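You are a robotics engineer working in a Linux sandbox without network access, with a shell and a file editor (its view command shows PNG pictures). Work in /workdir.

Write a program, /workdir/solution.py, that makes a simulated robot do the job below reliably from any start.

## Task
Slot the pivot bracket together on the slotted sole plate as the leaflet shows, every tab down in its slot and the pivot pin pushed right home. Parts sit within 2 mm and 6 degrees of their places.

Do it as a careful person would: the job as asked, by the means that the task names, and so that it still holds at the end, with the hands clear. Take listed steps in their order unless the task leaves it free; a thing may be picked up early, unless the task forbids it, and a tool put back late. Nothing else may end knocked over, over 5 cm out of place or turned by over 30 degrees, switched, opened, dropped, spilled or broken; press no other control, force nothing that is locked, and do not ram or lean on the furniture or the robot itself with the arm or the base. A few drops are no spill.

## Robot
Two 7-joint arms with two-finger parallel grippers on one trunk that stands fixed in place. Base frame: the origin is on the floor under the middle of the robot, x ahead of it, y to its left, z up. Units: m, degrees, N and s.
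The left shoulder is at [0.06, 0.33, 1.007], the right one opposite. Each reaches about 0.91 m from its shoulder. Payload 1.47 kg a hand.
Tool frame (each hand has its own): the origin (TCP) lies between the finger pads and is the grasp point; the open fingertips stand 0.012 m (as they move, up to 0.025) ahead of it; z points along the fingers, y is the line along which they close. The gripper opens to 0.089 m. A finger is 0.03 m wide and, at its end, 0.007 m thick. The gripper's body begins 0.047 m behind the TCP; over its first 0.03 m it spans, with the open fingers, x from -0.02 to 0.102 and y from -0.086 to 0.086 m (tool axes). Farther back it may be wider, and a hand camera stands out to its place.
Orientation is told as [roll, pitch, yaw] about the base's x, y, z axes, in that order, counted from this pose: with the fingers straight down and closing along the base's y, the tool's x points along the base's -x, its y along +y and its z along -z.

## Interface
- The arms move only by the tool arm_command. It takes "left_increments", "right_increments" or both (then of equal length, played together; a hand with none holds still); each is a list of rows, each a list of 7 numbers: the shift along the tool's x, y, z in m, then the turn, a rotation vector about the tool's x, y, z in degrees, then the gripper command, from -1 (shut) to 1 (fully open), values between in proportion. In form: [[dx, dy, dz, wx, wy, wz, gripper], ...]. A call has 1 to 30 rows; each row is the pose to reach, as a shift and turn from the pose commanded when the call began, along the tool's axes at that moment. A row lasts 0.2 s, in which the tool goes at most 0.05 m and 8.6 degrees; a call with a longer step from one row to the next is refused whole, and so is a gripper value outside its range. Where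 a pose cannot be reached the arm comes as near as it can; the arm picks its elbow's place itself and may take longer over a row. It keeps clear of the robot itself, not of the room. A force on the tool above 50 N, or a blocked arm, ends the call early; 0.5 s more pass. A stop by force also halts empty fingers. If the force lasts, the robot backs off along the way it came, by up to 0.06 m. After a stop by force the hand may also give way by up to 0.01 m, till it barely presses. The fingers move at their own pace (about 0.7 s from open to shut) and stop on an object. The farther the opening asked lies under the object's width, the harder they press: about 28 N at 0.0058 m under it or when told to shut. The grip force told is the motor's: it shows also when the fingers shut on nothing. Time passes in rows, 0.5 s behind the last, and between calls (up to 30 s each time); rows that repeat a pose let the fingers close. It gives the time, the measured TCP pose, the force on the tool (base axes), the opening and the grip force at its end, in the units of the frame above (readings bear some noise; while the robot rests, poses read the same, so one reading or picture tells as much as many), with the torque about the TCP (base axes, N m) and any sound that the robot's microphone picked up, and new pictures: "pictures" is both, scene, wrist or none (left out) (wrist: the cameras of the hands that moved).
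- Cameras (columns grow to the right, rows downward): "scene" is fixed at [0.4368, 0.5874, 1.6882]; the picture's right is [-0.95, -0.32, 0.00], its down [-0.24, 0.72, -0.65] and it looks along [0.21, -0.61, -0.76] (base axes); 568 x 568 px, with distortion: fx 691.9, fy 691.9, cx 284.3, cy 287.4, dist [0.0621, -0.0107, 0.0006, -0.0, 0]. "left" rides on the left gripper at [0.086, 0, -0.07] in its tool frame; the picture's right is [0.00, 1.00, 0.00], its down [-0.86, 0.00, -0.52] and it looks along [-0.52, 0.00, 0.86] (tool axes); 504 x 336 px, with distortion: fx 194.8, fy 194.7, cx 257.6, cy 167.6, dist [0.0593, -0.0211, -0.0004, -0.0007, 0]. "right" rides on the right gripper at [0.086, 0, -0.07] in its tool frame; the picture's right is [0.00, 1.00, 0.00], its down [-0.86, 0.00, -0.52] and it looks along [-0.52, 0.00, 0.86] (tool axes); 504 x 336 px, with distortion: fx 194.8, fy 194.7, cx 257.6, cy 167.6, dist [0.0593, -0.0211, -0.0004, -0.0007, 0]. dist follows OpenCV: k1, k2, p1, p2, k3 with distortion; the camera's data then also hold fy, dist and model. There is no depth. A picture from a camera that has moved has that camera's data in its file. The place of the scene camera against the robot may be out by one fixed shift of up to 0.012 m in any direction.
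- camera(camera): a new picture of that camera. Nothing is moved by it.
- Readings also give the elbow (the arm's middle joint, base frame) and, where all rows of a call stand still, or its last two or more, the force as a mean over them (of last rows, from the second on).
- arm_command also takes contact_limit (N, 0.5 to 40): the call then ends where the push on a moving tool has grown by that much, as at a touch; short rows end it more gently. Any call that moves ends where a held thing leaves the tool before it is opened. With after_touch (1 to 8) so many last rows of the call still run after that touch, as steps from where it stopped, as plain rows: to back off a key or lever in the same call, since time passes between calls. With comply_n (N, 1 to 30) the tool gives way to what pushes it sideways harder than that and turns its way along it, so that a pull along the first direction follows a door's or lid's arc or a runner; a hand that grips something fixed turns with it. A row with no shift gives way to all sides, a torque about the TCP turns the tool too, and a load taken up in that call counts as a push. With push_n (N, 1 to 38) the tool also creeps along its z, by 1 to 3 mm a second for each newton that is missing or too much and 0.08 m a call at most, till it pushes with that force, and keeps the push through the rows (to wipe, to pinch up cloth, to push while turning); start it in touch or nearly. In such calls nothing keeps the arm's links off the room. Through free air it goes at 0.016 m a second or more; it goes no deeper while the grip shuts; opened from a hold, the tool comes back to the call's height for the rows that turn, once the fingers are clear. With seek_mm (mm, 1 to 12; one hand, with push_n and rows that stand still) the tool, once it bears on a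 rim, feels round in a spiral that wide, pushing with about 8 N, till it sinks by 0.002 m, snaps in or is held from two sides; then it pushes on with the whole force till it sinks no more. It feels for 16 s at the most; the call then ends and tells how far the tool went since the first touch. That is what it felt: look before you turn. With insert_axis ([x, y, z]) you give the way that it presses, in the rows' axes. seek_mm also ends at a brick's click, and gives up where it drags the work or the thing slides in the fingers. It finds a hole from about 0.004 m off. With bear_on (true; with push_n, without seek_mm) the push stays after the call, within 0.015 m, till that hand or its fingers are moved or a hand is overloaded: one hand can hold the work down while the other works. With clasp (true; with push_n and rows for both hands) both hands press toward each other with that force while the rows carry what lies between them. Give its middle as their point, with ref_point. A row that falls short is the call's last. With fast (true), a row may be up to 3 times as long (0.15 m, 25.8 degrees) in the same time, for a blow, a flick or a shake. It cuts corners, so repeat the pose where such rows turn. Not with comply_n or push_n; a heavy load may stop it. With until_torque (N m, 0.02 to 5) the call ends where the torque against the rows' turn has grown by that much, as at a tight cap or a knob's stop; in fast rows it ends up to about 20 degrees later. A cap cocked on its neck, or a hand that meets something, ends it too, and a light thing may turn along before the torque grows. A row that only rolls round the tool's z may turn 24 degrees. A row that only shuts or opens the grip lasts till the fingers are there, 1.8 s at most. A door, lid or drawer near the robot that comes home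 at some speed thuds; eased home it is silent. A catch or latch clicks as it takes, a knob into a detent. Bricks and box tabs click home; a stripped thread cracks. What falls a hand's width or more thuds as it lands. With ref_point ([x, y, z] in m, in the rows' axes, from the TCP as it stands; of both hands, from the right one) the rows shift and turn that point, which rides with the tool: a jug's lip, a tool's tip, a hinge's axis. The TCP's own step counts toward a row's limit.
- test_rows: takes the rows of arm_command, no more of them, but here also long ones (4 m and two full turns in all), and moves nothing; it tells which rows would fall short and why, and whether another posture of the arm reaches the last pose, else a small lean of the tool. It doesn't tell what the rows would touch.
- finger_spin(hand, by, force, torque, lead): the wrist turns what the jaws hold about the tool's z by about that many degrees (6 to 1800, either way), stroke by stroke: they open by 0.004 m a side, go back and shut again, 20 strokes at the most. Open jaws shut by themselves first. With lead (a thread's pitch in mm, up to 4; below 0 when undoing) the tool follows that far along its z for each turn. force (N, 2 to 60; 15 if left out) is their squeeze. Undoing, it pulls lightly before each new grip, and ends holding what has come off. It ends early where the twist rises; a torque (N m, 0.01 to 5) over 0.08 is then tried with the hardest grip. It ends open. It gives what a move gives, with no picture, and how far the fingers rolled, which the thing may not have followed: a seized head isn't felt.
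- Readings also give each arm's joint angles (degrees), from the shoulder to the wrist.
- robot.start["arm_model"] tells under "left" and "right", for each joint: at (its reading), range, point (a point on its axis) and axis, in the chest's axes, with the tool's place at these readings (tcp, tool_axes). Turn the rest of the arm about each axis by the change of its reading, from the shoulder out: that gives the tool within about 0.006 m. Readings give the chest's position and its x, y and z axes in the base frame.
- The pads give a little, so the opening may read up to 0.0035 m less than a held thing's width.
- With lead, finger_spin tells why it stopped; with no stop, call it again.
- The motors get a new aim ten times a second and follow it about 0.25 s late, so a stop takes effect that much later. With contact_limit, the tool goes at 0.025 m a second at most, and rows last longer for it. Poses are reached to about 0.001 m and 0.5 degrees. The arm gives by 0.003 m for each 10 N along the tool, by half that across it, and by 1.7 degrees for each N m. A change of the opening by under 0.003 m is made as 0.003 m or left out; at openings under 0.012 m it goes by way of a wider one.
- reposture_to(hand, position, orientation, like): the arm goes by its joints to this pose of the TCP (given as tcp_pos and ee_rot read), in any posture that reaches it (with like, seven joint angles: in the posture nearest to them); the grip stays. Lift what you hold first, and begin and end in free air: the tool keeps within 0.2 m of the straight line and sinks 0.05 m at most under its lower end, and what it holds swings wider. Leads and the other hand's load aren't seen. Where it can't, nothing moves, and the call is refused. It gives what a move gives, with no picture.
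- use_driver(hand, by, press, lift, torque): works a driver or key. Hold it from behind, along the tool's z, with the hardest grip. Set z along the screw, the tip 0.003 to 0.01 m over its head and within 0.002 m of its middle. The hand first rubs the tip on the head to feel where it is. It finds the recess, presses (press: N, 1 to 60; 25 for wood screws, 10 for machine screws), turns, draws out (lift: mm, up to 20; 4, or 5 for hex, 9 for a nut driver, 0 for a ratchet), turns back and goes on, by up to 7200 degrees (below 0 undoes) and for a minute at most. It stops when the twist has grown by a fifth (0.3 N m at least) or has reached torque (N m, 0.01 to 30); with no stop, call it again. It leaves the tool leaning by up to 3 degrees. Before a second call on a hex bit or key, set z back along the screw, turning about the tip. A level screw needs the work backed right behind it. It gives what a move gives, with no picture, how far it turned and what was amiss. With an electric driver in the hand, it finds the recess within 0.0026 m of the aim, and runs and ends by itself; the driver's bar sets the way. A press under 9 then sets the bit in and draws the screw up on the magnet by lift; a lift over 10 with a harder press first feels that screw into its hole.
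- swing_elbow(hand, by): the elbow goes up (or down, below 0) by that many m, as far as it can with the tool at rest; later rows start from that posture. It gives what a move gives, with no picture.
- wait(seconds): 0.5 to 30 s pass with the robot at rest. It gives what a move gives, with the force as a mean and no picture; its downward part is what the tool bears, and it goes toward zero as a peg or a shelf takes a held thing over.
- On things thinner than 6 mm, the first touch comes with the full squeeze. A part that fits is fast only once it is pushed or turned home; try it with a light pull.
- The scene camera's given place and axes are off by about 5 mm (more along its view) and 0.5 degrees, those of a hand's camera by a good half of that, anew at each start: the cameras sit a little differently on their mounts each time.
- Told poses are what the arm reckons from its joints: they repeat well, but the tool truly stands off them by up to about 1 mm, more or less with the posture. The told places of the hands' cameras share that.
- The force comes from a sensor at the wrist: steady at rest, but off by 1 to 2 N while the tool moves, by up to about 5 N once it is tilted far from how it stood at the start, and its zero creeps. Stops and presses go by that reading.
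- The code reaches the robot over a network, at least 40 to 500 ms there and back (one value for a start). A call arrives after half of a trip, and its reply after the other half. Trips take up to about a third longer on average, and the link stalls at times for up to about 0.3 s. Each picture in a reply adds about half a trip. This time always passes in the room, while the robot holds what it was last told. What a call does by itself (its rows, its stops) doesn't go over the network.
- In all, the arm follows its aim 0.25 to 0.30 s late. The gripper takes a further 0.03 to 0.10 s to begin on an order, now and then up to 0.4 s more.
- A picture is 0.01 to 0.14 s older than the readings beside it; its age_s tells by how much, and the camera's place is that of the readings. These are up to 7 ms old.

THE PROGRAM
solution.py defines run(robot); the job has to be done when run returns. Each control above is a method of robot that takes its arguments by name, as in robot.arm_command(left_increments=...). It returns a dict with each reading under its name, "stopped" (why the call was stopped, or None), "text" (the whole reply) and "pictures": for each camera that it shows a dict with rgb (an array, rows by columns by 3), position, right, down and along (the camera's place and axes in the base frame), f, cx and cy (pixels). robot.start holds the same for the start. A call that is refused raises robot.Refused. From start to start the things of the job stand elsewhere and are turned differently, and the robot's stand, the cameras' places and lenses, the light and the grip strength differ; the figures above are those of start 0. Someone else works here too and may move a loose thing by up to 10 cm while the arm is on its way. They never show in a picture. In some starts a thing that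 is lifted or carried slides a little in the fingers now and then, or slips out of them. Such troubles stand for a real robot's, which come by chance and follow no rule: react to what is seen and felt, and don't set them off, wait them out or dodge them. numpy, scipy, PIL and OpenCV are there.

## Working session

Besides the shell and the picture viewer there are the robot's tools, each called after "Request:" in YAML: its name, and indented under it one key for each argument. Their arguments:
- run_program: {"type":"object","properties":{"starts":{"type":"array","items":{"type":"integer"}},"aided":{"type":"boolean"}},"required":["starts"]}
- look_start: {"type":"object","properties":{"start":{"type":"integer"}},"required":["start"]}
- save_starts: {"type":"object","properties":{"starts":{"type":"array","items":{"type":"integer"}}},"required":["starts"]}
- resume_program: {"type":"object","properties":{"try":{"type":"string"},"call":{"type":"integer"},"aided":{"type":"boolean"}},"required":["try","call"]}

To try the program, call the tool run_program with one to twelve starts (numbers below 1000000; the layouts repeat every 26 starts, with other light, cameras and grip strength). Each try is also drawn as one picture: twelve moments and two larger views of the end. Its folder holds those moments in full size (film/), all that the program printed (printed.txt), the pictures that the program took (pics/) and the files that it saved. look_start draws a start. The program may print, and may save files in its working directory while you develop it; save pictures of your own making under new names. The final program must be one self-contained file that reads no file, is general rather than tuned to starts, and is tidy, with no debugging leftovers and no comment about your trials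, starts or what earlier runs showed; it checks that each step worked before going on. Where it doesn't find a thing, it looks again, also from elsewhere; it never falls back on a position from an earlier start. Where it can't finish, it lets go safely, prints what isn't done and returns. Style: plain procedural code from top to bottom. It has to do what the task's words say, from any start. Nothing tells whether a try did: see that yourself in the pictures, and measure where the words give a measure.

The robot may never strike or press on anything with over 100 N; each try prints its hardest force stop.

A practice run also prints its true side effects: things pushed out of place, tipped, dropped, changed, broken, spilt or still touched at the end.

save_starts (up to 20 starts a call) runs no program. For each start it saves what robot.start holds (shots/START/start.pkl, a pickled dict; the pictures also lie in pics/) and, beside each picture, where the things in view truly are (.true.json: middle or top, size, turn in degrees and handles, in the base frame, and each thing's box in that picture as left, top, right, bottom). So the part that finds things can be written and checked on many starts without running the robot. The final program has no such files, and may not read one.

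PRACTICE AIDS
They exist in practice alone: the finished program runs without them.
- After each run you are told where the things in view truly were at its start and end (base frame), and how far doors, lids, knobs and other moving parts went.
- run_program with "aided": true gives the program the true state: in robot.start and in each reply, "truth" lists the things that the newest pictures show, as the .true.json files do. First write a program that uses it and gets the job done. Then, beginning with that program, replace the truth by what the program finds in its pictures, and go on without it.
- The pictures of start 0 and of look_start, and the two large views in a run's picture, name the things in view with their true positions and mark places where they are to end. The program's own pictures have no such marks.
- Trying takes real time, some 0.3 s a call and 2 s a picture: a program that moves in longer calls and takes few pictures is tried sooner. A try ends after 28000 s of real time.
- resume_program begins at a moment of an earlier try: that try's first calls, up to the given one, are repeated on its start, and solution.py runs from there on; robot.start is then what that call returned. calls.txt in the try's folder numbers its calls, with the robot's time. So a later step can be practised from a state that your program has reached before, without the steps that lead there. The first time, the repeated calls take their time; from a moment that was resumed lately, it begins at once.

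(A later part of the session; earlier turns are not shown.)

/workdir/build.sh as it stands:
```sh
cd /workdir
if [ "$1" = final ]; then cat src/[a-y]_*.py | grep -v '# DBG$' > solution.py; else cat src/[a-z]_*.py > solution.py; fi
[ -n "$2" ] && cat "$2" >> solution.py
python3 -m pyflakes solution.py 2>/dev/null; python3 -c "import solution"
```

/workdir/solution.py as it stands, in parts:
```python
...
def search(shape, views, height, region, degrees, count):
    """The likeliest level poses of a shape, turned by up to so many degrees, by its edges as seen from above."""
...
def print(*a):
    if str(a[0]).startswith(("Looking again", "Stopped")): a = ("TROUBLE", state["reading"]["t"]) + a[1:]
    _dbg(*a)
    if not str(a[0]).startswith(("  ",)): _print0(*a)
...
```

Request:
run_program:
  starts: [234,235,236,237,238,239,240,241,242,243,244,245]

```text
start 234: the program ran to its end; ended at 1052 s after 716 calls; force stops 0; side effects: none; picture: runs/059_start234/film.png
truly, at the start (base frame, m): slotted sole plate middle [0.733, -0.075, 0.743], turned -100.0 degrees; long rib middle [0.71, 0.195, 0.771], turned -90.0 degrees; sloped cross rib middle [0.61, 0.195, 0.769], turned -90.0 degrees; round-topped cheek plate middle [0.765, -0.247, 0.799], turned -90.0 degrees; long rib middle [0.76, 0.195, 0.771], turned -90.0 degrees; sloped cross rib middle [0.66, 0.195, 0.769], turned -90.0 degrees; round-topped cheek plate middle [0.765, -0.333, 0.799], turned -90.0 degrees; narrow deck plate middle [0.67, -0.29, 0.765], turned -90.0 degrees; threaded weld boss middle [0.586, 0.064, 0.75], turned 154.0 degrees; threaded weld boss middle [0.612, -0.049, 0.75], turned 84.0 degrees; threaded weld boss middle [0.555, -0.119, 0.75], turned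 -117.0 degrees; threaded weld boss middle [0.557, -0.165, 0.75], turned 4.0 degrees; pivot pin middle [0.584, -0.29, 0.764], turned 0.0 degrees
truly, at the end (base frame, m): slotted sole plate middle [0.677, -0.019, 0.743], turned -100.0 degrees; long rib middle [0.699, -0.022, 0.766], turned -100.0 degrees; sloped cross rib middle [0.666, -0.078, 0.764], turned -10.0 degrees; round-topped cheek plate middle [0.681, 0.002, 0.795], turned 170.0 degrees; long rib middle [0.655, -0.014, 0.766], turned -100.0 degrees; sloped cross rib middle [0.688, 0.041, 0.764], turned -10.0 degrees; round-topped cheek plate middle [0.674, -0.037, 0.795], turned -10.0 degrees; narrow deck plate middle [0.677, -0.018, 0.789], turned -100.0 degrees; threaded weld boss middle [0.642, 0.082, 0.751], turned 56.0 degrees; threaded weld boss middle [0.609, -0.1, 0.751], turned -129.0 degrees; threaded weld boss middle [0.711, -0.118, 0.751], turned 8.0 degrees; pivot pin middle [0.677, -0.018, 0.821], turned -10.0 degrees; blue stop pin middle [0.587, 0.404, 0.768], turned -90.0 degrees; blue stop pin middle [0.587, 0.46, 0.768], turned -90.0 degrees; blue stop pin middle [0.643, 0.404, 0.768], turned -90.0 degrees; blue stop pin middle [0.587, 0.516, 0.768], turned -90.0 degrees
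TROUBLE 299.8 the boss is not where it was
TROUBLE 515.1 a part slipped out of the fingers
The bracket is together.

start 235: the program ran to its end; ended at 983 s after 647 calls; force stops 0; side effects: none; picture: runs/059_start235/film.png
truly, at the start (base frame, m): slotted sole plate middle [0.687, -0.093, 0.743], turned 93.0 degrees; long rib middle [0.71, 0.145, 0.771], turned -90.0 degrees; sloped cross rib middle [0.61, 0.145, 0.769], turned -90.0 degrees; round-topped cheek plate middle [0.765, -0.297, 0.799], turned -90.0 degrees; long rib middle [0.76, 0.145, 0.771], turned -90.0 degrees; sloped cross rib middle [0.66, 0.145, 0.769], turned -90.0 degrees; round-topped cheek plate middle [0.765, -0.383, 0.799], turned -90.0 degrees; narrow deck plate middle [0.67, -0.34, 0.765], turned -90.0 degrees; threaded weld boss middle [0.797, 0.06, 0.75], turned 103.0 degrees; threaded weld boss middle [0.58, -0.076, 0.75], turned 3.0 degrees; threaded weld boss middle [0.544, 0.038, 0.75], turned 19.0 degrees; threaded weld boss middle [0.832, -0.441, 0.75], turned 148.0 degrees; pivot pin middle [0.584, -0.34, 0.764], turned 0.0 degrees; blue stop pin middle [0.587, 0.466, 0.768], turned -90.0 degrees; orange star knob middle [0.57, 0.535, 0.754], turned 0.0 degrees; blue stop pin middle [0.587, 0.41, 0.768], turned -90.0 degrees
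truly, at the end (base frame, m): slotted sole plate middle [0.63, -0.094, 0.743], turned 93.0 degrees; long rib middle [0.608, -0.095, 0.766], turned -87.0 degrees; sloped cross rib middle [0.634, -0.153, 0.763], turned -177.0 degrees; round-topped cheek plate middle [0.629, -0.073, 0.795], turned -177.0 degrees; long rib middle [0.652, -0.092, 0.766], turned -87.0 degrees; sloped cross rib middle [0.626, -0.034, 0.763], turned 4.0 degrees; round-topped cheek plate middle [0.631, -0.113, 0.795], turned 4.0 degrees; narrow deck plate middle [0.63, -0.093, 0.789], turned 93.0 degrees; threaded weld boss middle [0.677, 0.001, 0.751], turned 46.0 degrees; threaded weld boss middle [0.572, -0.005, 0.751], turned 21.0 degrees; threaded weld boss middle [0.583, -0.189, 0.751], turned 53.0 degrees; threaded weld boss middle [0.687, -0.182, 0.751], turned 120.0 degrees; pivot pin middle [0.63, -0.093, 0.821], turned 3.0 degrees; blue stop pin middle [0.587, 0.354, 0.768], turned -90.0 degrees; blue stop pin middle [0.643, 0.354, 0.768], turned -90.0 degrees; short frame tube middle [0.76, 0.351, 0.752], turned 0.0 degrees
The bracket is together.

start 236: the program ran to its end; ended at 1094 s after 685 calls; force stops 0; side effects: none; picture: runs/059_start236/film.png
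truly, at the start (base frame, m): slotted sole plate middle [0.702, 0.016, 0.743], turned -173.0 degrees; long rib middle [0.71, 0.245, 0.771], turned -90.0 degrees; sloped cross rib middle [0.61, 0.245, 0.769], turned -90.0 degrees; round-topped cheek plate middle [0.765, -0.197, 0.799], turned -90.0 degrees; long rib middle [0.76, 0.245, 0.771], turned -90.0 degrees; sloped cross rib middle [0.66, 0.245, 0.769], turned -90.0 degrees; round-topped cheek plate middle [0.765, -0.283, 0.799], turned -90.0 degrees; narrow deck plate middle [0.67, -0.24, 0.765], turned -90.0 degrees; threaded weld boss middle [0.6, -0.157, 0.75], turned -133.0 degrees; threaded weld boss middle [0.546, 0.335, 0.75], turned 154.0 degrees; threaded weld boss middle [0.803, -0.2, 0.75], turned 176.0 degrees; threaded weld boss middle [0.679, -0.108, 0.75], turned -91.0 degrees; pivot pin middle [0.584, -0.24, 0.764], turned 0.0 degrees; orange star knob middle [0.57, 0.635, 0.754], turned 0.0 degrees; blue stop pin middle [0.587, 0.566, 0.768], turned -90.0 degrees; red spacer block middle [0.575, 0.734, 0.75], turned -90.0 degrees
truly, at the end (base frame, m): slotted sole plate middle [0.645, 0.044, 0.743], turned -173.0 degrees; long rib middle [0.643, 0.067, 0.766], turned 7.0 degrees; sloped cross rib middle [0.585, 0.038, 0.764], turned -83.0 degrees; round-topped cheek plate middle [0.666, 0.047, 0.795], turned -83.0 degrees; long rib middle [0.648, 0.022, 0.766], turned 6.0 degrees; sloped cross rib middle [0.705, 0.051, 0.763], turned -84.0 degrees; round-topped cheek plate middle [0.626, 0.042, 0.795], turned -83.0 degrees; narrow deck plate middle [0.646, 0.044, 0.789], turned -173.0 degrees; threaded weld boss middle [0.559, -0.017, 0.751], turned -97.0 degrees; threaded weld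 boss middle [0.731, 0.107, 0.751], turned 101.0 degrees; threaded weld boss middle [0.742, 0.003, 0.751], turned -145.0 degrees; threaded weld boss middle [0.548, 0.085, 0.751], turned -69.0 degrees; pivot pin middle [0.646, 0.044, 0.821], turned -83.0 degrees; blue stop pin middle [0.587, 0.454, 0.768], turned -90.0 degrees; blue stop pin middle [0.587, 0.51, 0.768], turned -90.0 degrees; blue stop pin middle [0.643, 0.454, 0.768], turned -90.0 degrees
TROUBLE 301.6 a part slipped out of the fingers
TROUBLE 466.1 a part slipped out of the fingers
The bracket is together.

start 237: the program ran to its end; ended at 1161 s after 785 calls; force stops 0; side effects: none; picture: runs/059_start237/film.png
truly, at the start (base frame, m): slotted sole plate middle [0.717, -0.051, 0.743], turned -91.0 degrees; long rib middle [0.71, 0.195, 0.771], turned -90.0 degrees; sloped cross rib middle [0.61, 0.195, 0.769], turned -90.0 degrees; round-topped cheek plate middle [0.765, -0.247, 0.799], turned -90.0 degrees; long rib middle [0.76, 0.195, 0.771], turned -90.0 degrees; sloped cross rib middle [0.66, 0.195, 0.769], turned -90.0 degrees; round-topped cheek plate middle [0.765, -0.333, 0.799], turned -90.0 degrees; narrow deck plate middle [0.67, -0.29, 0.765], turned -90.0 degrees; threaded weld boss middle [0.571, -0.2, 0.75], turned 84.0 degrees; threaded weld boss middle [0.821, 0.052, 0.75], turned -135.0 degrees; threaded weld boss middle [0.569, 0.056, 0.75], turned 58.0 degrees; threaded weld boss middle [0.576, -0.032, 0.75], turned 118.0 degrees; pivot pin middle [0.584, -0.29, 0.764], turned 0.0 degrees; blue stop pin middle [0.587, 0.404, 0.768], turned -90.0 degrees; blue stop pin middle [0.643, 0.404, 0.768], turned -90.0 degrees
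truly, at the end (base frame, m): slotted sole plate middle [0.641, -0.023, 0.743], turned -90.0 degrees; long rib middle [0.618, -0.023, 0.766], turned -90.0 degrees; sloped cross rib middle [0.641, -0.083, 0.763], turned 0.0 degrees; round-topped cheek plate middle [0.64, -0.002, 0.795], turned 180.0 degrees; long rib middle [0.663, -0.023, 0.766], turned -90.0 degrees; sloped cross rib middle [0.641, 0.037, 0.763], turned 0.0 degrees; round-topped cheek plate middle [0.64, -0.042, 0.795], turned 0.0 degrees; narrow deck plate middle [0.64, -0.022, 0.789], turned -90.0 degrees; threaded weld boss middle [0.692, -0.115, 0.751], turned 78.0 degrees; threaded weld boss middle [0.694, 0.069, 0.751], turned -91.0 degrees; threaded weld boss middle [0.589, 0.069, 0.751], turned 59.0 degrees; threaded weld boss middle [0.588, -0.115, 0.751], turned 133.0 degrees; pivot pin middle [0.64, -0.023, 0.821], turned 0.0 degrees; blue stop pin middle [0.587, 0.404, 0.768], turned -90.0 degrees; blue stop pin middle [0.587, 0.46, 0.768], turned -90.0 degrees; blue stop pin middle [0.643, 0.404, 0.768], turned -90.0 degrees
The bracket is together.

start 238: the program ran to its end; ended at 1110 s after 720 calls; force stops 0; side effects: none; picture: runs/059_start238/film.png
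truly, at the start (base frame, m): slotted sole plate middle [0.7, -0.12, 0.743], turned 68.0 degrees; long rib middle [0.71, 0.145, 0.771], turned -90.0 degrees; sloped cross rib middle [0.61, 0.145, 0.769], turned -90.0 degrees; round-topped cheek plate middle [0.765, -0.297, 0.799], turned -90.0 degrees; long rib middle [0.76, 0.145, 0.771], turned -90.0 degrees; sloped cross rib middle [0.66, 0.145, 0.769], turned -90.0 degrees; round-topped cheek plate middle [0.765, -0.383, 0.799], turned -90.0 degrees; narrow deck plate middle [0.67, -0.34, 0.765], turned -90.0 degrees; threaded weld boss middle [0.544, -0.235, 0.75], turned -105.0 degrees; threaded weld boss middle [0.55, 0.108, 0.75], turned -34.0 degrees; threaded weld boss middle [0.558, -0.013, 0.75], turned -173.0 degrees; threaded weld boss middle [0.632, 0.04, 0.75], turned -119.0 degrees; pivot pin middle [0.584, -0.34, 0.764], turned 0.0 degrees
truly, at the end (base frame, m): slotted sole plate middle [0.624, -0.091, 0.743], turned 88.0 degrees; long rib middle [0.601, -0.09, 0.766], turned -92.0 degrees; sloped cross rib middle [0.622, -0.151, 0.764], turned 178.0 degrees; round-topped cheek plate middle [0.625, -0.07, 0.795], turned 178.0 degrees; long rib middle [0.646, -0.091, 0.766], turned -92.0 degrees; sloped cross rib middle [0.626, -0.031, 0.763], turned -2.0 degrees; round-topped cheek plate middle [0.623, -0.11, 0.795], turned -2.0 degrees; narrow deck plate middle [0.624, -0.09, 0.789], turned 88.0 degrees; threaded weld boss middle [0.672, -0.185, 0.751], turned -107.0 degrees; threaded weld boss middle [0.575, 0.002, 0.751], turned -36.0 degrees; threaded weld boss middle [0.568, -0.181, 0.751], turned -159.0 degrees; threaded weld boss middle [0.679, -0.001, 0.751], turned 179.0 degrees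; pivot pin middle [0.624, -0.09, 0.821], turned -2.0 degrees; short frame tube middle [0.76, 0.351, 0.752], turned 0.0 degrees
TROUBLE 356.6 a part slipped out of the fingers
TROUBLE 719.3 a part slipped out of the fingers
The bracket is together.

start 239: the program ran to its end; ended at 1001 s after 676 calls; force stops 0; side effects: none; picture: runs/059_start239/film.png
truly, at the start (base frame, m): slotted sole plate middle [0.687, 0.018, 0.743], turned -97.0 degrees; long rib middle [0.71, 0.245, 0.771], turned -90.0 degrees; sloped cross rib middle [0.61, 0.245, 0.769], turned -90.0 degrees; round-topped cheek plate middle [0.765, -0.197, 0.799], turned -90.0 degrees; long rib middle [0.76, 0.245, 0.771], turned -90.0 degrees; sloped cross rib middle [0.66, 0.245, 0.769], turned -90.0 degrees; round-topped cheek plate middle [0.765, -0.283, 0.799], turned -90.0 degrees; narrow deck plate middle [0.67, -0.24, 0.765], turned -90.0 degrees; threaded weld boss middle [0.813, 0.133, 0.75], turned -102.0 degrees; threaded weld boss middle [0.562, -0.132, 0.75], turned -5.0 degrees; threaded weld boss middle [0.558, -0.083, 0.75], turned -180.0 degrees; threaded weld boss middle [0.823, -0.079, 0.75], turned -161.0 degrees; pivot pin middle [0.584, -0.24, 0.764], turned 0.0 degrees; blue stop pin middle [0.587, 0.566, 0.768], turned -90.0 degrees; orange star knob middle [0.57, 0.635, 0.754], turned 0.0 degrees; blue stop pin middle [0.587, 0.51, 0.768], turned -90.0 degrees
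truly, at the end (base frame, m): slotted sole plate middle [0.671, 0.018, 0.743], turned -97.0 degrees; long rib middle [0.648, 0.021, 0.766], turned -97.0 degrees; sloped cross rib middle [0.663, -0.041, 0.764], turned -7.0 degrees; round-topped cheek plate middle [0.673, 0.039, 0.795], turned 173.0 degrees; long rib middle [0.693, 0.016, 0.766], turned -97.0 degrees; sloped cross rib middle [0.678, 0.078, 0.764], turned -7.0 degrees; round-topped cheek plate middle [0.668, -0.001, 0.795], turned 173.0 degrees; narrow deck plate middle [0.67, 0.019, 0.789], turned -97.0 degrees; threaded weld boss middle [0.734, 0.102, 0.751], turned -124.0 degrees; threaded weld boss middle [0.607, -0.067, 0.751], turned -9.0 degrees; threaded weld boss middle [0.631, 0.116, 0.751], turned 158.0 degrees; threaded weld boss middle [0.71, -0.08, 0.751], turned 146.0 degrees; pivot pin middle [0.671, 0.019, 0.821], turned -7.0 degrees; short frame tube middle [0.76, 0.451, 0.752], turned 0.0 degrees
The bracket is together.

start 240: the program ran to its end; ended at 1348 s after 847 calls; force stops 0; side effects: none; picture: runs/059_start240/film.png
truly, at the start (base frame, m): slotted sole plate middle [0.676, -0.064, 0.743], turned -92.0 degrees; long rib middle [0.71, 0.195, 0.771], turned -90.0 degrees; sloped cross rib middle [0.61, 0.195, 0.769], turned -90.0 degrees; round-topped cheek plate middle [0.765, -0.247, 0.799], turned -90.0 degrees; long rib middle [0.76, 0.195, 0.771], turned -90.0 degrees; sloped cross rib middle [0.66, 0.195, 0.769], turned -90.0 degrees; round-topped cheek plate middle [0.765, -0.333, 0.799], turned -90.0 degrees; narrow deck plate middle [0.67, -0.29, 0.765], turned -90.0 degrees; threaded weld boss middle [0.543, 0.166, 0.75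], turned -3.0 degrees; threaded weld boss middle [0.566, -0.144, 0.75], turned -179.0 degrees; threaded weld boss middle [0.545, -0.038, 0.75], turned 2.0 degrees; threaded weld boss middle [0.563, 0.036, 0.75], turned 74.0 degrees; pivot pin middle [0.584, -0.29, 0.764], turned 0.0 degrees
truly, at the end (base frame, m): slotted sole plate middle [0.659, -0.037, 0.743], turned -92.0 degrees; long rib middle [0.636, -0.036, 0.766], turned -92.0 degrees; sloped cross rib middle [0.656, -0.096, 0.763], turned -2.0 degrees; round-topped cheek plate middle [0.659, -0.016, 0.795], turned 178.0 degrees; long rib middle [0.681, -0.037, 0.766], turned -92.0 degrees; sloped cross rib middle [0.66, 0.024, 0.763], turned -2.0 degrees; round-topped cheek plate middle [0.658, -0.056, 0.795], turned -2.0 degrees; narrow deck plate middle [0.659, -0.036, 0.789], turned -92.0 degrees; threaded weld boss middle [0.604, -0.127, 0.751], turned -151.0 degrees; threaded weld boss middle [0.707, -0.13, 0.751], turned -15.0 degrees; threaded weld boss middle [0.61, 0.057, 0.751], turned 42.0 degrees; pivot pin middle [0.658, -0.036, 0.821], turned -2.0 degrees; blue stop pin middle [0.587, 0.404, 0.768], turned -90.0 degrees; blue stop pin middle [0.587, 0.46, 0.768], turned -90.0 degrees; blue stop pin middle [0.643, 0.404, 0.768], turned -90.0 degrees; blue stop pin middle [0.587, 0.516, 0.768], turned -90.0 degrees
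TROUBLE 237.5 a part slipped out of the fingers
TROUBLE 526.7 a part slipped out of the fingers
TROUBLE 1036.1 a part slipped out of the fingers
The bracket is together.

start 241: the program ran to its end; ended at 887 s after 593 calls; force stops 0; side effects: none; picture: runs/059_start241/film.png
truly, at the start (base frame, m): slotted sole plate middle [0.692, 0.03, 0.743], turned -91.0 degrees; long rib middle [0.71, 0.245, 0.771], turned -90.0 degrees; sloped cross rib middle [0.61, 0.245, 0.769], turned -90.0 degrees; round-topped cheek plate middle [0.765, -0.197, 0.799], turned -90.0 degrees; long rib middle [0.76, 0.245, 0.771], turned -90.0 degrees; sloped cross rib middle [0.66, 0.245, 0.769], turned -90.0 degrees; round-topped cheek plate middle [0.765, -0.283, 0.799], turned -90.0 degrees; narrow deck plate middle [0.67, -0.24, 0.765], turned -90.0 degrees; threaded weld boss middle [0.545, -0.092, 0.75], turned -90.0 degrees; threaded weld boss middle [0.549, 0.087, 0.75], turned -31.0 degrees; threaded weld boss middle [0.816, -0.068, 0.75], turned 63.0 degrees; threaded weld boss middle [0.56, -0.148, 0.75], turned 148.0 degrees; pivot pin middle [0.584, -0.24, 0.764], turned 0.0 degrees; blue stop pin middle [0.587, 0.454, 0.768], turned -90.0 degrees; blue stop pin middle [0.643, 0.454, 0.768], turned -90.0 degrees
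truly, at the end (base frame, m): slotted sole plate middle [0.656, 0.03, 0.743], turned -91.0 degrees; long rib middle [0.634, 0.031, 0.766], turned -90.0 degrees; sloped cross rib middle [0.656, -0.03, 0.763], turned -1.0 degrees; round-topped cheek plate middle [0.657, 0.051, 0.795], turned 179.0 degrees; long rib middle [0.679, 0.031, 0.766], turned -90.0 degrees; sloped cross rib middle [0.657, 0.091, 0.764], turned 0.0 degrees; round-topped cheek plate middle [0.656, 0.012, 0.795], turned 179.0 degrees; narrow deck plate middle [0.656, 0.031, 0.789], turned -91.0 degrees; threaded weld boss middle [0.605, 0.123, 0.751], turned -76.0 degrees; threaded weld boss middle [0.709, 0.122, 0.751], turned -17.0 degrees; threaded weld boss middle [0.707, -0.063, 0.751], turned 106.0 degrees; pivot pin middle [0.656, 0.031, 0.821], turned -1.0 degrees; blue stop pin middle [0.643, 0.454, 0.768], turned -90.0 degrees; short frame tube middle [0.76, 0.451, 0.752], turned 0.0 degrees
The bracket is together.

start 242: the program ran to its end; ended at 818 s after 564 calls; force stops 0; side effects: none; picture: runs/059_start242/film.png
truly, at the start (base frame, m): slotted sole plate middle [0.745, -0.098, 0.743], turned 159.0 degrees; long rib middle [0.71, 0.145, 0.771], turned -90.0 degrees; sloped cross rib middle [0.61, 0.145, 0.769], turned -90.0 degrees; round-topped cheek plate middle [0.765, -0.297, 0.799], turned -90.0 degrees; long rib middle [0.76, 0.145, 0.771], turned -90.0 degrees; sloped cross rib middle [0.66, 0.145, 0.769], turned -90.0 degrees; round-topped cheek plate middle [0.765, -0.383, 0.799], turned -90.0 degrees; narrow deck plate middle [0.67, -0.34, 0.765], turned -90.0 degrees; threaded weld boss middle [0.841, 0.104, 0.75], turned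 -43.0 degrees; threaded weld boss middle [0.549, -0.084, 0.75], turned 99.0 degrees; threaded weld boss middle [0.625, -0.49, 0.75], turned -22.0 degrees; threaded weld boss middle [0.566, -0.019, 0.75], turned -137.0 degrees; pivot pin middle [0.584, -0.34, 0.764], turned 0.0 degrees; orange star knob middle [0.57, 0.535, 0.754], turned 0.0 degrees; blue stop pin middle [0.587, 0.466, 0.768], turned -90.0 degrees; red spacer block middle [0.575, 0.634, 0.75], turned -90.0 degrees
truly, at the end (base frame, m): slotted sole plate middle [0.69, -0.098, 0.743], turned 157.0 degrees; long rib middle [0.682, -0.119, 0.766], turned -23.0 degrees; sloped cross rib middle [0.745, -0.122, 0.763], turned -113.0 degrees; round-topped cheek plate middle [0.673, -0.091, 0.795], turned -113.0 degrees; long rib middle [0.699, -0.078, 0.766], turned -23.0 degrees; sloped cross rib middle [0.635, -0.075, 0.763], turned -113.0 degrees; round-topped cheek plate middle [0.71, -0.106, 0.795], turned 67.0 degrees; narrow deck plate middle [0.691, -0.098, 0.789], turned -23.0 degrees; threaded weld boss middle [0.626, -0.015, 0.751], turned -110.0 degrees; threaded weld boss middle [0.585, -0.11, 0.751], turned 132.0 degrees; threaded weld boss middle [0.754, -0.182, 0.751], turned -13.0 degrees; threaded weld boss middle [0.795, -0.086, 0.751], turned -100.0 degrees; pivot pin middle [0.691, -0.098, 0.821], turned -113.0 degrees; short frame tube middle [0.76, 0.351, 0.752], turned 0.0 degrees
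The bracket is together.

start 243: the program ran to its end; ended at 1146 s after 746 calls; force stops 0; side effects: none; picture: runs/059_start243/film.png
truly, at the start (base frame, m): slotted sole plate middle [0.697, -0.056, 0.743], turned -113.0 degrees; long rib middle [0.71, 0.195, 0.771], turned -90.0 degrees; sloped cross rib middle [0.61, 0.195, 0.769], turned -90.0 degrees; round-topped cheek plate middle [0.765, -0.247, 0.799], turned -90.0 degrees; long rib middle [0.76, 0.195, 0.771], turned -90.0 degrees; sloped cross rib middle [0.66, 0.195, 0.769], turned -90.0 degrees; round-topped cheek plate middle [0.765, -0.333, 0.799], turned -90.0 degrees; narrow deck plate middle [0.67, -0.29, 0.765], turned -90.0 degrees; threaded weld boss middle [0.555, -0.166, 0.75], turned -13.0 degrees; threaded weld boss middle [0.543, 0.284, 0.75], turned -133.0 degrees; threaded weld boss middle [0.516, -0.116, 0.75], turned 25.0 degrees; threaded weld boss middle [0.535, -0.004, 0.75], turned 132.0 degrees; pivot pin middle [0.584, -0.29, 0.764], turned 0.0 degrees; orange star knob middle [0.57, 0.585, 0.754], turned 0.0 degrees; blue stop pin middle [0.587, 0.516, 0.768], turned -90.0 degrees; red spacer block middle [0.575, 0.684, 0.75], turned -90.0 degrees
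truly, at the end (base frame, m): slotted sole plate middle [0.64, -0.028, 0.743], turned -94.0 degrees; long rib middle [0.618, -0.026, 0.766], turned -94.0 degrees; sloped cross rib middle [0.636, -0.088, 0.764], turned -4.0 degrees; round-topped cheek plate middle [0.642, -0.007, 0.795], turned 176.0 degrees; long rib middle [0.663, -0.029, 0.766], turned -94.0 degrees; sloped cross rib middle [0.644, 0.032, 0.763], turned -4.0 degrees; round-topped cheek plate middle [0.639, -0.047, 0.795], turned -4.0 degrees; narrow deck plate middle [0.64, -0.027, 0.789], turned -94.0 degrees; threaded weld boss middle [0.686, -0.123, 0.751], turned -33.0 degrees; threaded weld boss middle [0.594, 0.067, 0.751], turned -153.0 degrees; threaded weld boss middle [0.582, -0.116, 0.751], turned 26.0 degrees; threaded weld boss middle [0.698, 0.06, 0.751], turned 147.0 degrees; pivot pin middle [0.64, -0.027, 0.821], turned -5.0 degrees; blue stop pin middle [0.587, 0.404, 0.768], turned -90.0 degrees; blue stop pin middle [0.587, 0.46, 0.768], turned -90.0 degrees; blue stop pin middle [0.643, 0.404, 0.768], turned -90.0 degrees
TROUBLE 231.4 a part slipped out of the fingers
TROUBLE 512.4 a part slipped out of the fingers
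TROUBLE 770.0 a part slipped out of the fingers
The bracket is together.

start 244: the program ran to its end; ended at 756 s after 550 calls; force stops 0; side effects: none; picture: runs/059_start244/film.png
truly, at the start (base frame, m): slotted sole plate middle [0.714, -0.141, 0.743], turned -71.0 degrees; long rib middle [0.71, 0.095, 0.771], turned -90.0 degrees; sloped cross rib middle [0.61, 0.095, 0.769], turned -90.0 degrees; round-topped cheek plate middle [0.765, -0.347, 0.799], turned -90.0 degrees; long rib middle [0.76, 0.095, 0.771], turned -90.0 degrees; sloped cross rib middle [0.66, 0.095, 0.769], turned -90.0 degrees; round-topped cheek plate middle [0.765, -0.433, 0.799], turned -90.0 degrees; narrow deck plate middle [0.67, -0.39, 0.765], turned -90.0 degrees; threaded weld boss middle [0.877, 0.073, 0.75], turned 32.0 degrees; threaded weld boss middle [0.555, -0.21, 0.75], turned 69.0 degrees; threaded weld boss middle [0.557, 0.155, 0.75], turned -48.0 degrees; threaded weld boss middle [0.572, -0.272, 0.75], turned -100.0 degrees; pivot pin middle [0.584, -0.39, 0.764], turned 0.0 degrees; orange star knob middle [0.57, 0.485, 0.754], turned 0.0 degrees; blue stop pin middle [0.587, 0.416, 0.768], turned -90.0 degrees; blue stop pin middle [0.587, 0.36, 0.768], turned -90.0 degrees
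truly, at the end (base frame, m): slotted sole plate middle [0.678, -0.143, 0.743], turned -52.0 degrees; long rib middle [0.66, -0.157, 0.766], turned -52.0 degrees; sloped cross rib middle [0.715, -0.19, 0.763], turned -142.0 degrees; round-topped cheek plate middle [0.666, -0.127, 0.795], turned 38.0 degrees; long rib middle [0.696, -0.129, 0.766], turned -52.0 degrees; sloped cross rib middle [0.641, -0.095, 0.763], turned -142.0 degrees; round-topped cheek plate middle [0.691, -0.159, 0.795], turned 38.0 degrees; narrow deck plate middle [0.678, -0.143, 0.789], turned -52.0 degrees; threaded weld boss middle [0.581, -0.102, 0.751], turned -38.0 degrees; threaded weld boss middle [0.775, -0.183, 0.751], turned 18.0 degrees; threaded weld boss middle [0.662, -0.038, 0.751], turned -71.0 degrees; threaded weld boss middle [0.694, -0.247, 0.751], turned -96.0 degrees; pivot pin middle [0.679, -0.143, 0.821], turned -142.0 degrees; blue stop pin middle [0.643, 0.304, 0.768], turned -90.0 degrees; short frame tube middle [0.76, 0.363, 0.752], turned 0.0 degrees; short frame tube middle [0.76, 0.301, 0.752], turned 0.0 degrees
The bracket is together.

start 245: the program ran to its end; ended at 812 s after 592 calls; force stops 0; side effects: none; picture: runs/059_start245/film.png
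truly, at the start (base frame, m): slotted sole plate middle [0.728, -0.058, 0.743], turned -73.0 degrees; long rib middle [0.71, 0.195, 0.771], turned -90.0 degrees; sloped cross rib middle [0.61, 0.195, 0.769], turned -90.0 degrees; round-topped cheek plate middle [0.765, -0.247, 0.799], turned -90.0 degrees; long rib middle [0.76, 0.195, 0.771], turned -90.0 degrees; sloped cross rib middle [0.66, 0.195, 0.769], turned -90.0 degrees; round-topped cheek plate middle [0.765, -0.333, 0.799], turned -90.0 degrees; narrow deck plate middle [0.67, -0.29, 0.765], turned -90.0 degrees; threaded weld boss middle [0.725, 0.305, 0.75], turned -107.0 degrees; threaded weld boss middle [0.554, -0.093, 0.75], turned -62.0 degrees; threaded weld boss middle [0.564, -0.205, 0.75], turned 36.0 degrees; threaded weld boss middle [0.596, -0.411, 0.75], turned 116.0 degrees; pivot pin middle [0.584, -0.29, 0.764], turned 0.0 degrees; blue stop pin middle [0.587, 0.404, 0.768], turned -90.0 degrees; blue stop pin middle [0.643, 0.404, 0.768], turned -90.0 degrees; blue stop pin middle [0.587, 0.46, 0.768], turned -90.0 degrees
truly, at the end (base frame, m): slotted sole plate middle [0.671, -0.018, 0.743], turned -80.0 degrees; long rib middle [0.649, -0.022, 0.766], turned -80.0 degrees; sloped cross rib middle [0.661, 0.041, 0.763], turned 10.0 degrees; round-topped cheek plate middle [0.668, 0.002, 0.795], turned -170.0 degrees; long rib middle [0.694, -0.014, 0.766], turned -80.0 degrees; sloped cross rib middle [0.682, -0.077, 0.764], turned 10.0 degrees; round-topped cheek plate middle [0.675, -0.037, 0.795], turned 10.0 degrees; narrow deck plate middle [0.671, -0.018, 0.789], turned -80.0 degrees; threaded weld boss middle [0.707, 0.081, 0.751], turned 175.0 degrees; threaded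 weld boss middle [0.604, 0.063, 0.751], turned -52.0 degrees; threaded weld boss middle [0.738, -0.1, 0.751], turned 92.0 degrees; threaded weld boss middle [0.636, -0.118, 0.751], turned -171.0 degrees; pivot pin middle [0.672, -0.018, 0.821], turned 10.0 degrees; blue stop pin middle [0.587, 0.404, 0.768], turned -90.0 degrees; blue stop pin middle [0.587, 0.46, 0.768], turned -90.0 degrees; blue stop pin middle [0.643, 0.404, 0.768], turned -90.0 degrees
The bracket is together.
```

```bash
cd /workdir && cat endpic.py && python3 endpic.py 059_start234 059_start240 059_start241 && sh build.sh final && cat > q.py <<'E'
import ast,builtins,re,collections
src=open('solution.py').read(); T=ast.parse(src)
used=collections.Counter(n.id for n in ast.walk(T) if isinstance(n,ast.Name) and isinstance(n.ctx,ast.Load))
top=set()
for n in T.body:
    if isinstance(n,ast.FunctionDef): top.add(n.name)
    elif isinstance(n,ast.Assign): top|={x.id for t in n.targets for x in ast.walk(t) if isinstance(x,ast.Name) and isinstance(x.ctx,ast.Store)}
    elif isinstance(n,(ast.Import,ast.ImportFrom)): top|={(a.asname or a.name).split('.')[0] for a in n.names}
print('unused top',[t for t in top if not used[t]])
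for f in T.body:
    if isinstance(f,ast.FunctionDef):
        st={x.id for x in ast.walk(f) if isinstance(x,ast.Name) and isinstance(x.ctx,ast.Store)}|{a.arg for a in ast.walk(f) if isinstance(a,ast.arg)}|{x.name for x in ast.walk(f) if isinstance(x,(ast.FunctionDef,ast.ExceptHandler)) and x.name and x is not f}
        ld={x.id for x in ast.walk(f) if isinstance(x,ast.Name) and isinstance(x.ctx,ast.Load)}
        a=[x for x in st-ld if x!='_']; b=[x for x in ld-st-top if not hasattr(builtins,x)]
        if a or b: print(f.name,'unused',a,'undefined',b)
print(len(src.split('\n')),'lines; longest',max(map(len,src.split('\n'))))
for i,l in enumerate(src.split('\n')):
    if re.search(r'print\(|six\(|DBG|open\(|truth|start [0-9]|trial',l): print(i+1,l.strip()[:130])
E
python3 q.py
```

```text
"""last close views of runs: python3 endpic.py 049_start200 ..."""
import sys,glob,cv2,numpy as np
rows=[]
for r in sys.argv[1:]:
    P=sorted(glob.glob(f'runs/{r}/pics/*.png'),key=lambda p:int(p.split('/')[-1].split('_')[0]))
    ims=[cv2.resize(cv2.imread(p)[10:250,92:412],None,fx=1.4,fy=1.4,interpolation=cv2.INTER_CUBIC) for p in (P[-6],P[-3],P[-1])]
    cv2.putText(ims[0],r[4:],(4,20),0,.6,(0,255,255),2); rows.append(np.hstack(ims))
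cv2.imwrite('v/a.png',np.vstack(rows))
unused top ['run']
2338 lines; longest 142
493 """Poses that lay a shape's edges along those of the cloud, by random trials that are then refined."""
507 trials = []
514 trials += [frame(axes[k], origins[k]) for k in best]
515 poses, some = np.array(trials), chance.choice(len(body), min(len(body), 120), False)
1576 def is_open(name, goal):
2248 goals = [goal for goal in (sole_pose() @ seat for seat in free_seats("boss")) if is_open("boss", goal)]
2261 goals = [goal for goal in (sole_pose() @ seat for seat in free_seats(name)) if is_open(name, goal)]
2318 print("Looking again:", trouble)
2330 print("Stopped:", trouble)
2336 print("The %s arm did not get home: %s" % (hand, trouble))
2337 print("Not seated: " + ", ".join(still_to_do()) if still_to_do() else "The bracket is together.")
```

View /workdir/v/a.png

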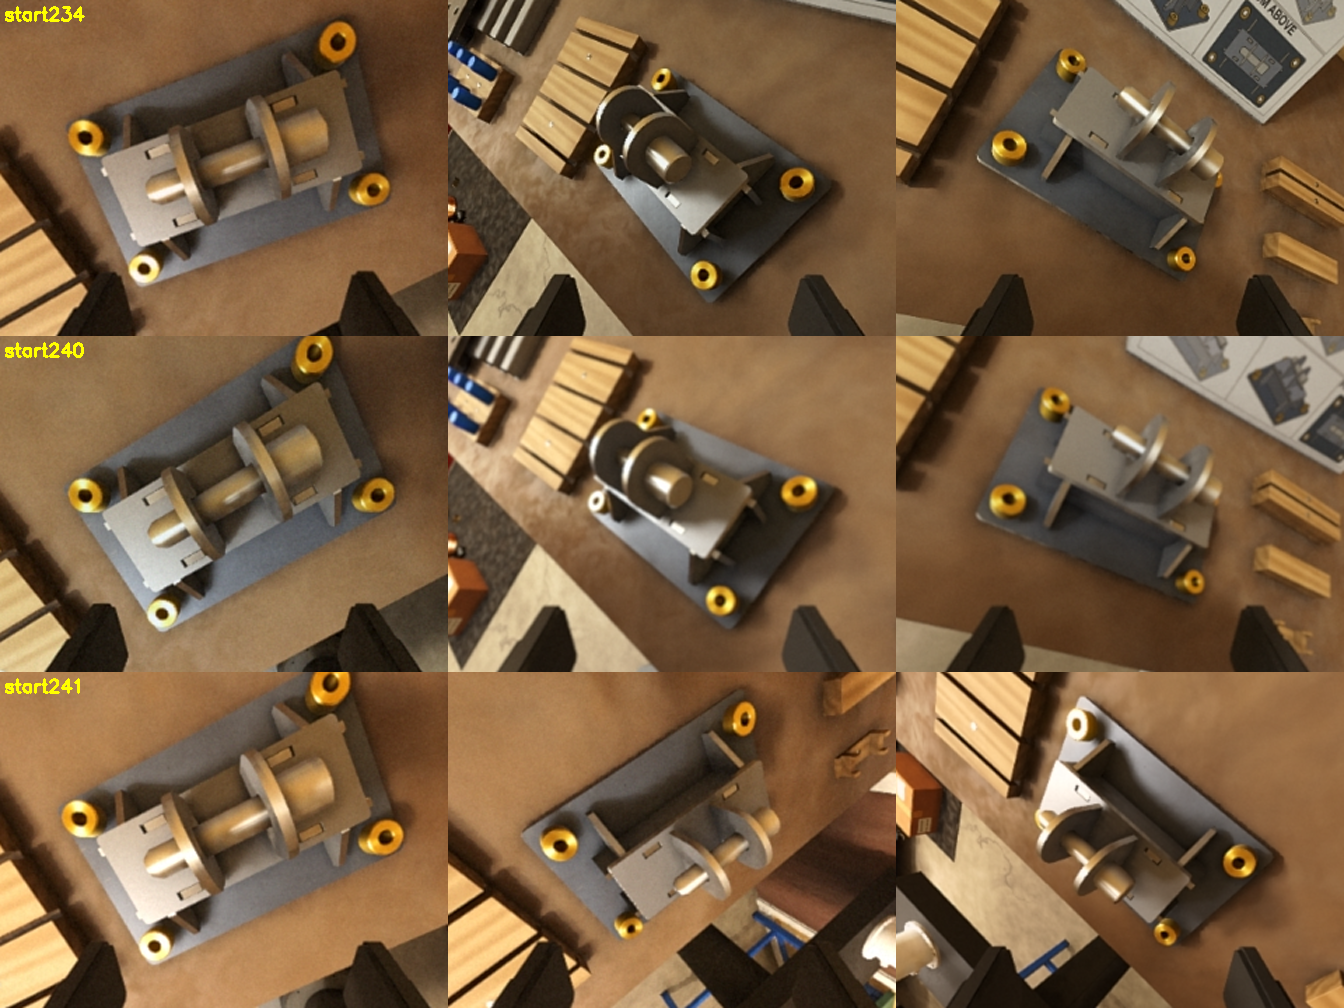

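```bash
cd /workdir && sed -i 's/by random trials that are then refined/by random guesses that are then refined/; s/\btrials\b/guesses/g' src/c_see.py && grep -n 'guesses' src/c_see.py | cut -c1-140; sh build.sh final && python3 q.py | head -3 && sed -n 1,24p solution.py && grep -n '#' solution.py | grep -v -- '-----' | cut -c1-170
```

```text
255:    """Poses that lay a shape's edges along those of the cloud, by random guesses that are then refined."""
269:    guesses = []
276:        guesses += [frame(axes[k], origins[k]) for k in best]
277:    poses, some = np.array(guesses), chance.choice(len(body), min(len(body), 120), False)
unused top ['run']
2338 lines; longest 142
1576 def is_open(name, goal):
"""Slots the pivot bracket together on its sole plate.

Order of the leaflet: sole plate, four bosses, two long ribs, two cross ribs,
deck, two cheeks, pivot pin. The parts are found by fitting their outlines to
the pictures of the hand cameras, and are felt into their slots.
Lengths are in m unless a name or comment says mm; poses are 4 x 4 matrices.
"""
import heapq
import itertools

import cv2
import numpy as np
from scipy.ndimage import distance_transform_edt
from scipy.optimize import least_squares, linear_sum_assignment
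from scipy.spatial import ConvexHull, cKDTree
from scipy.spatial.transform import Rotation

MM = 0.001
DEG = np.pi / 180
X, Y, Z = np.eye(3)


# ---------------------------------------------------------------- poses

93:# A solid is an outline (mm) drawn out along a third axis; a shape is a list of solids.
197:# Height of each thing's origin over the bench as it is laid out, and what belongs with it there.
204:# Where the parts go, in the frame of the sole plate's top face, in the leaflet's order.
212:# Each part's centre of mass in its own frame.
216:# A boss comes to rest upright, on the edges of spigot and flange, on its side or upside down.
568:ELBOW_ROOM = 0.125    # between the middle of the elbow and the wall beside the kit
569:# How far a part may hang down in the fingers once it has slid; so much room is kept between it and the work.
889:                if tool[2, 3] > state["bench"] + 0.18:    # draw away from the other arm before the wrist turns
1135:    if name == "pin":    # it is so plain that any tube resembles it, so each strip of the bench has its own candidates
1389:PLAY = 0.012    # by which the fingers stand wider than the part that they come to or leave
1390:# How far each part is lifted out of its rack, and how far short of its seat it is brought before it is felt in.
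1679:RELIEF = np.array([2.6, 2.6, 2.6, 0.8, 0.8, 0.8])      # N for which the hand gives way by a mm, N m for a degree
1680:BEARABLE = np.array([3.4, 3.4, 3.4, 0.5, 0.5, 0.5])    # N and N m that do not yet shift the sole plate
1681:YIELDING = np.array([0, 0, 0, 0.3, 0.3, 0])            # the same for a part that lets its slots guide it
1683:# How far short of its seat each part meets its first slot, in mm.
1685:# The quick and the slow sweep that find a part's slots: which of its six freedoms, and by how many mm or degrees.
2067:FLOORS = np.array([52, 28, 22, 20, 6, 0]) * MM    # heights of the seated deck, the racks, the sole plate and the bench
2281:    if not way and state["bosses_were_in"] and to_do[-1] != "boss":    # a boss that was knocked out may be free later
```

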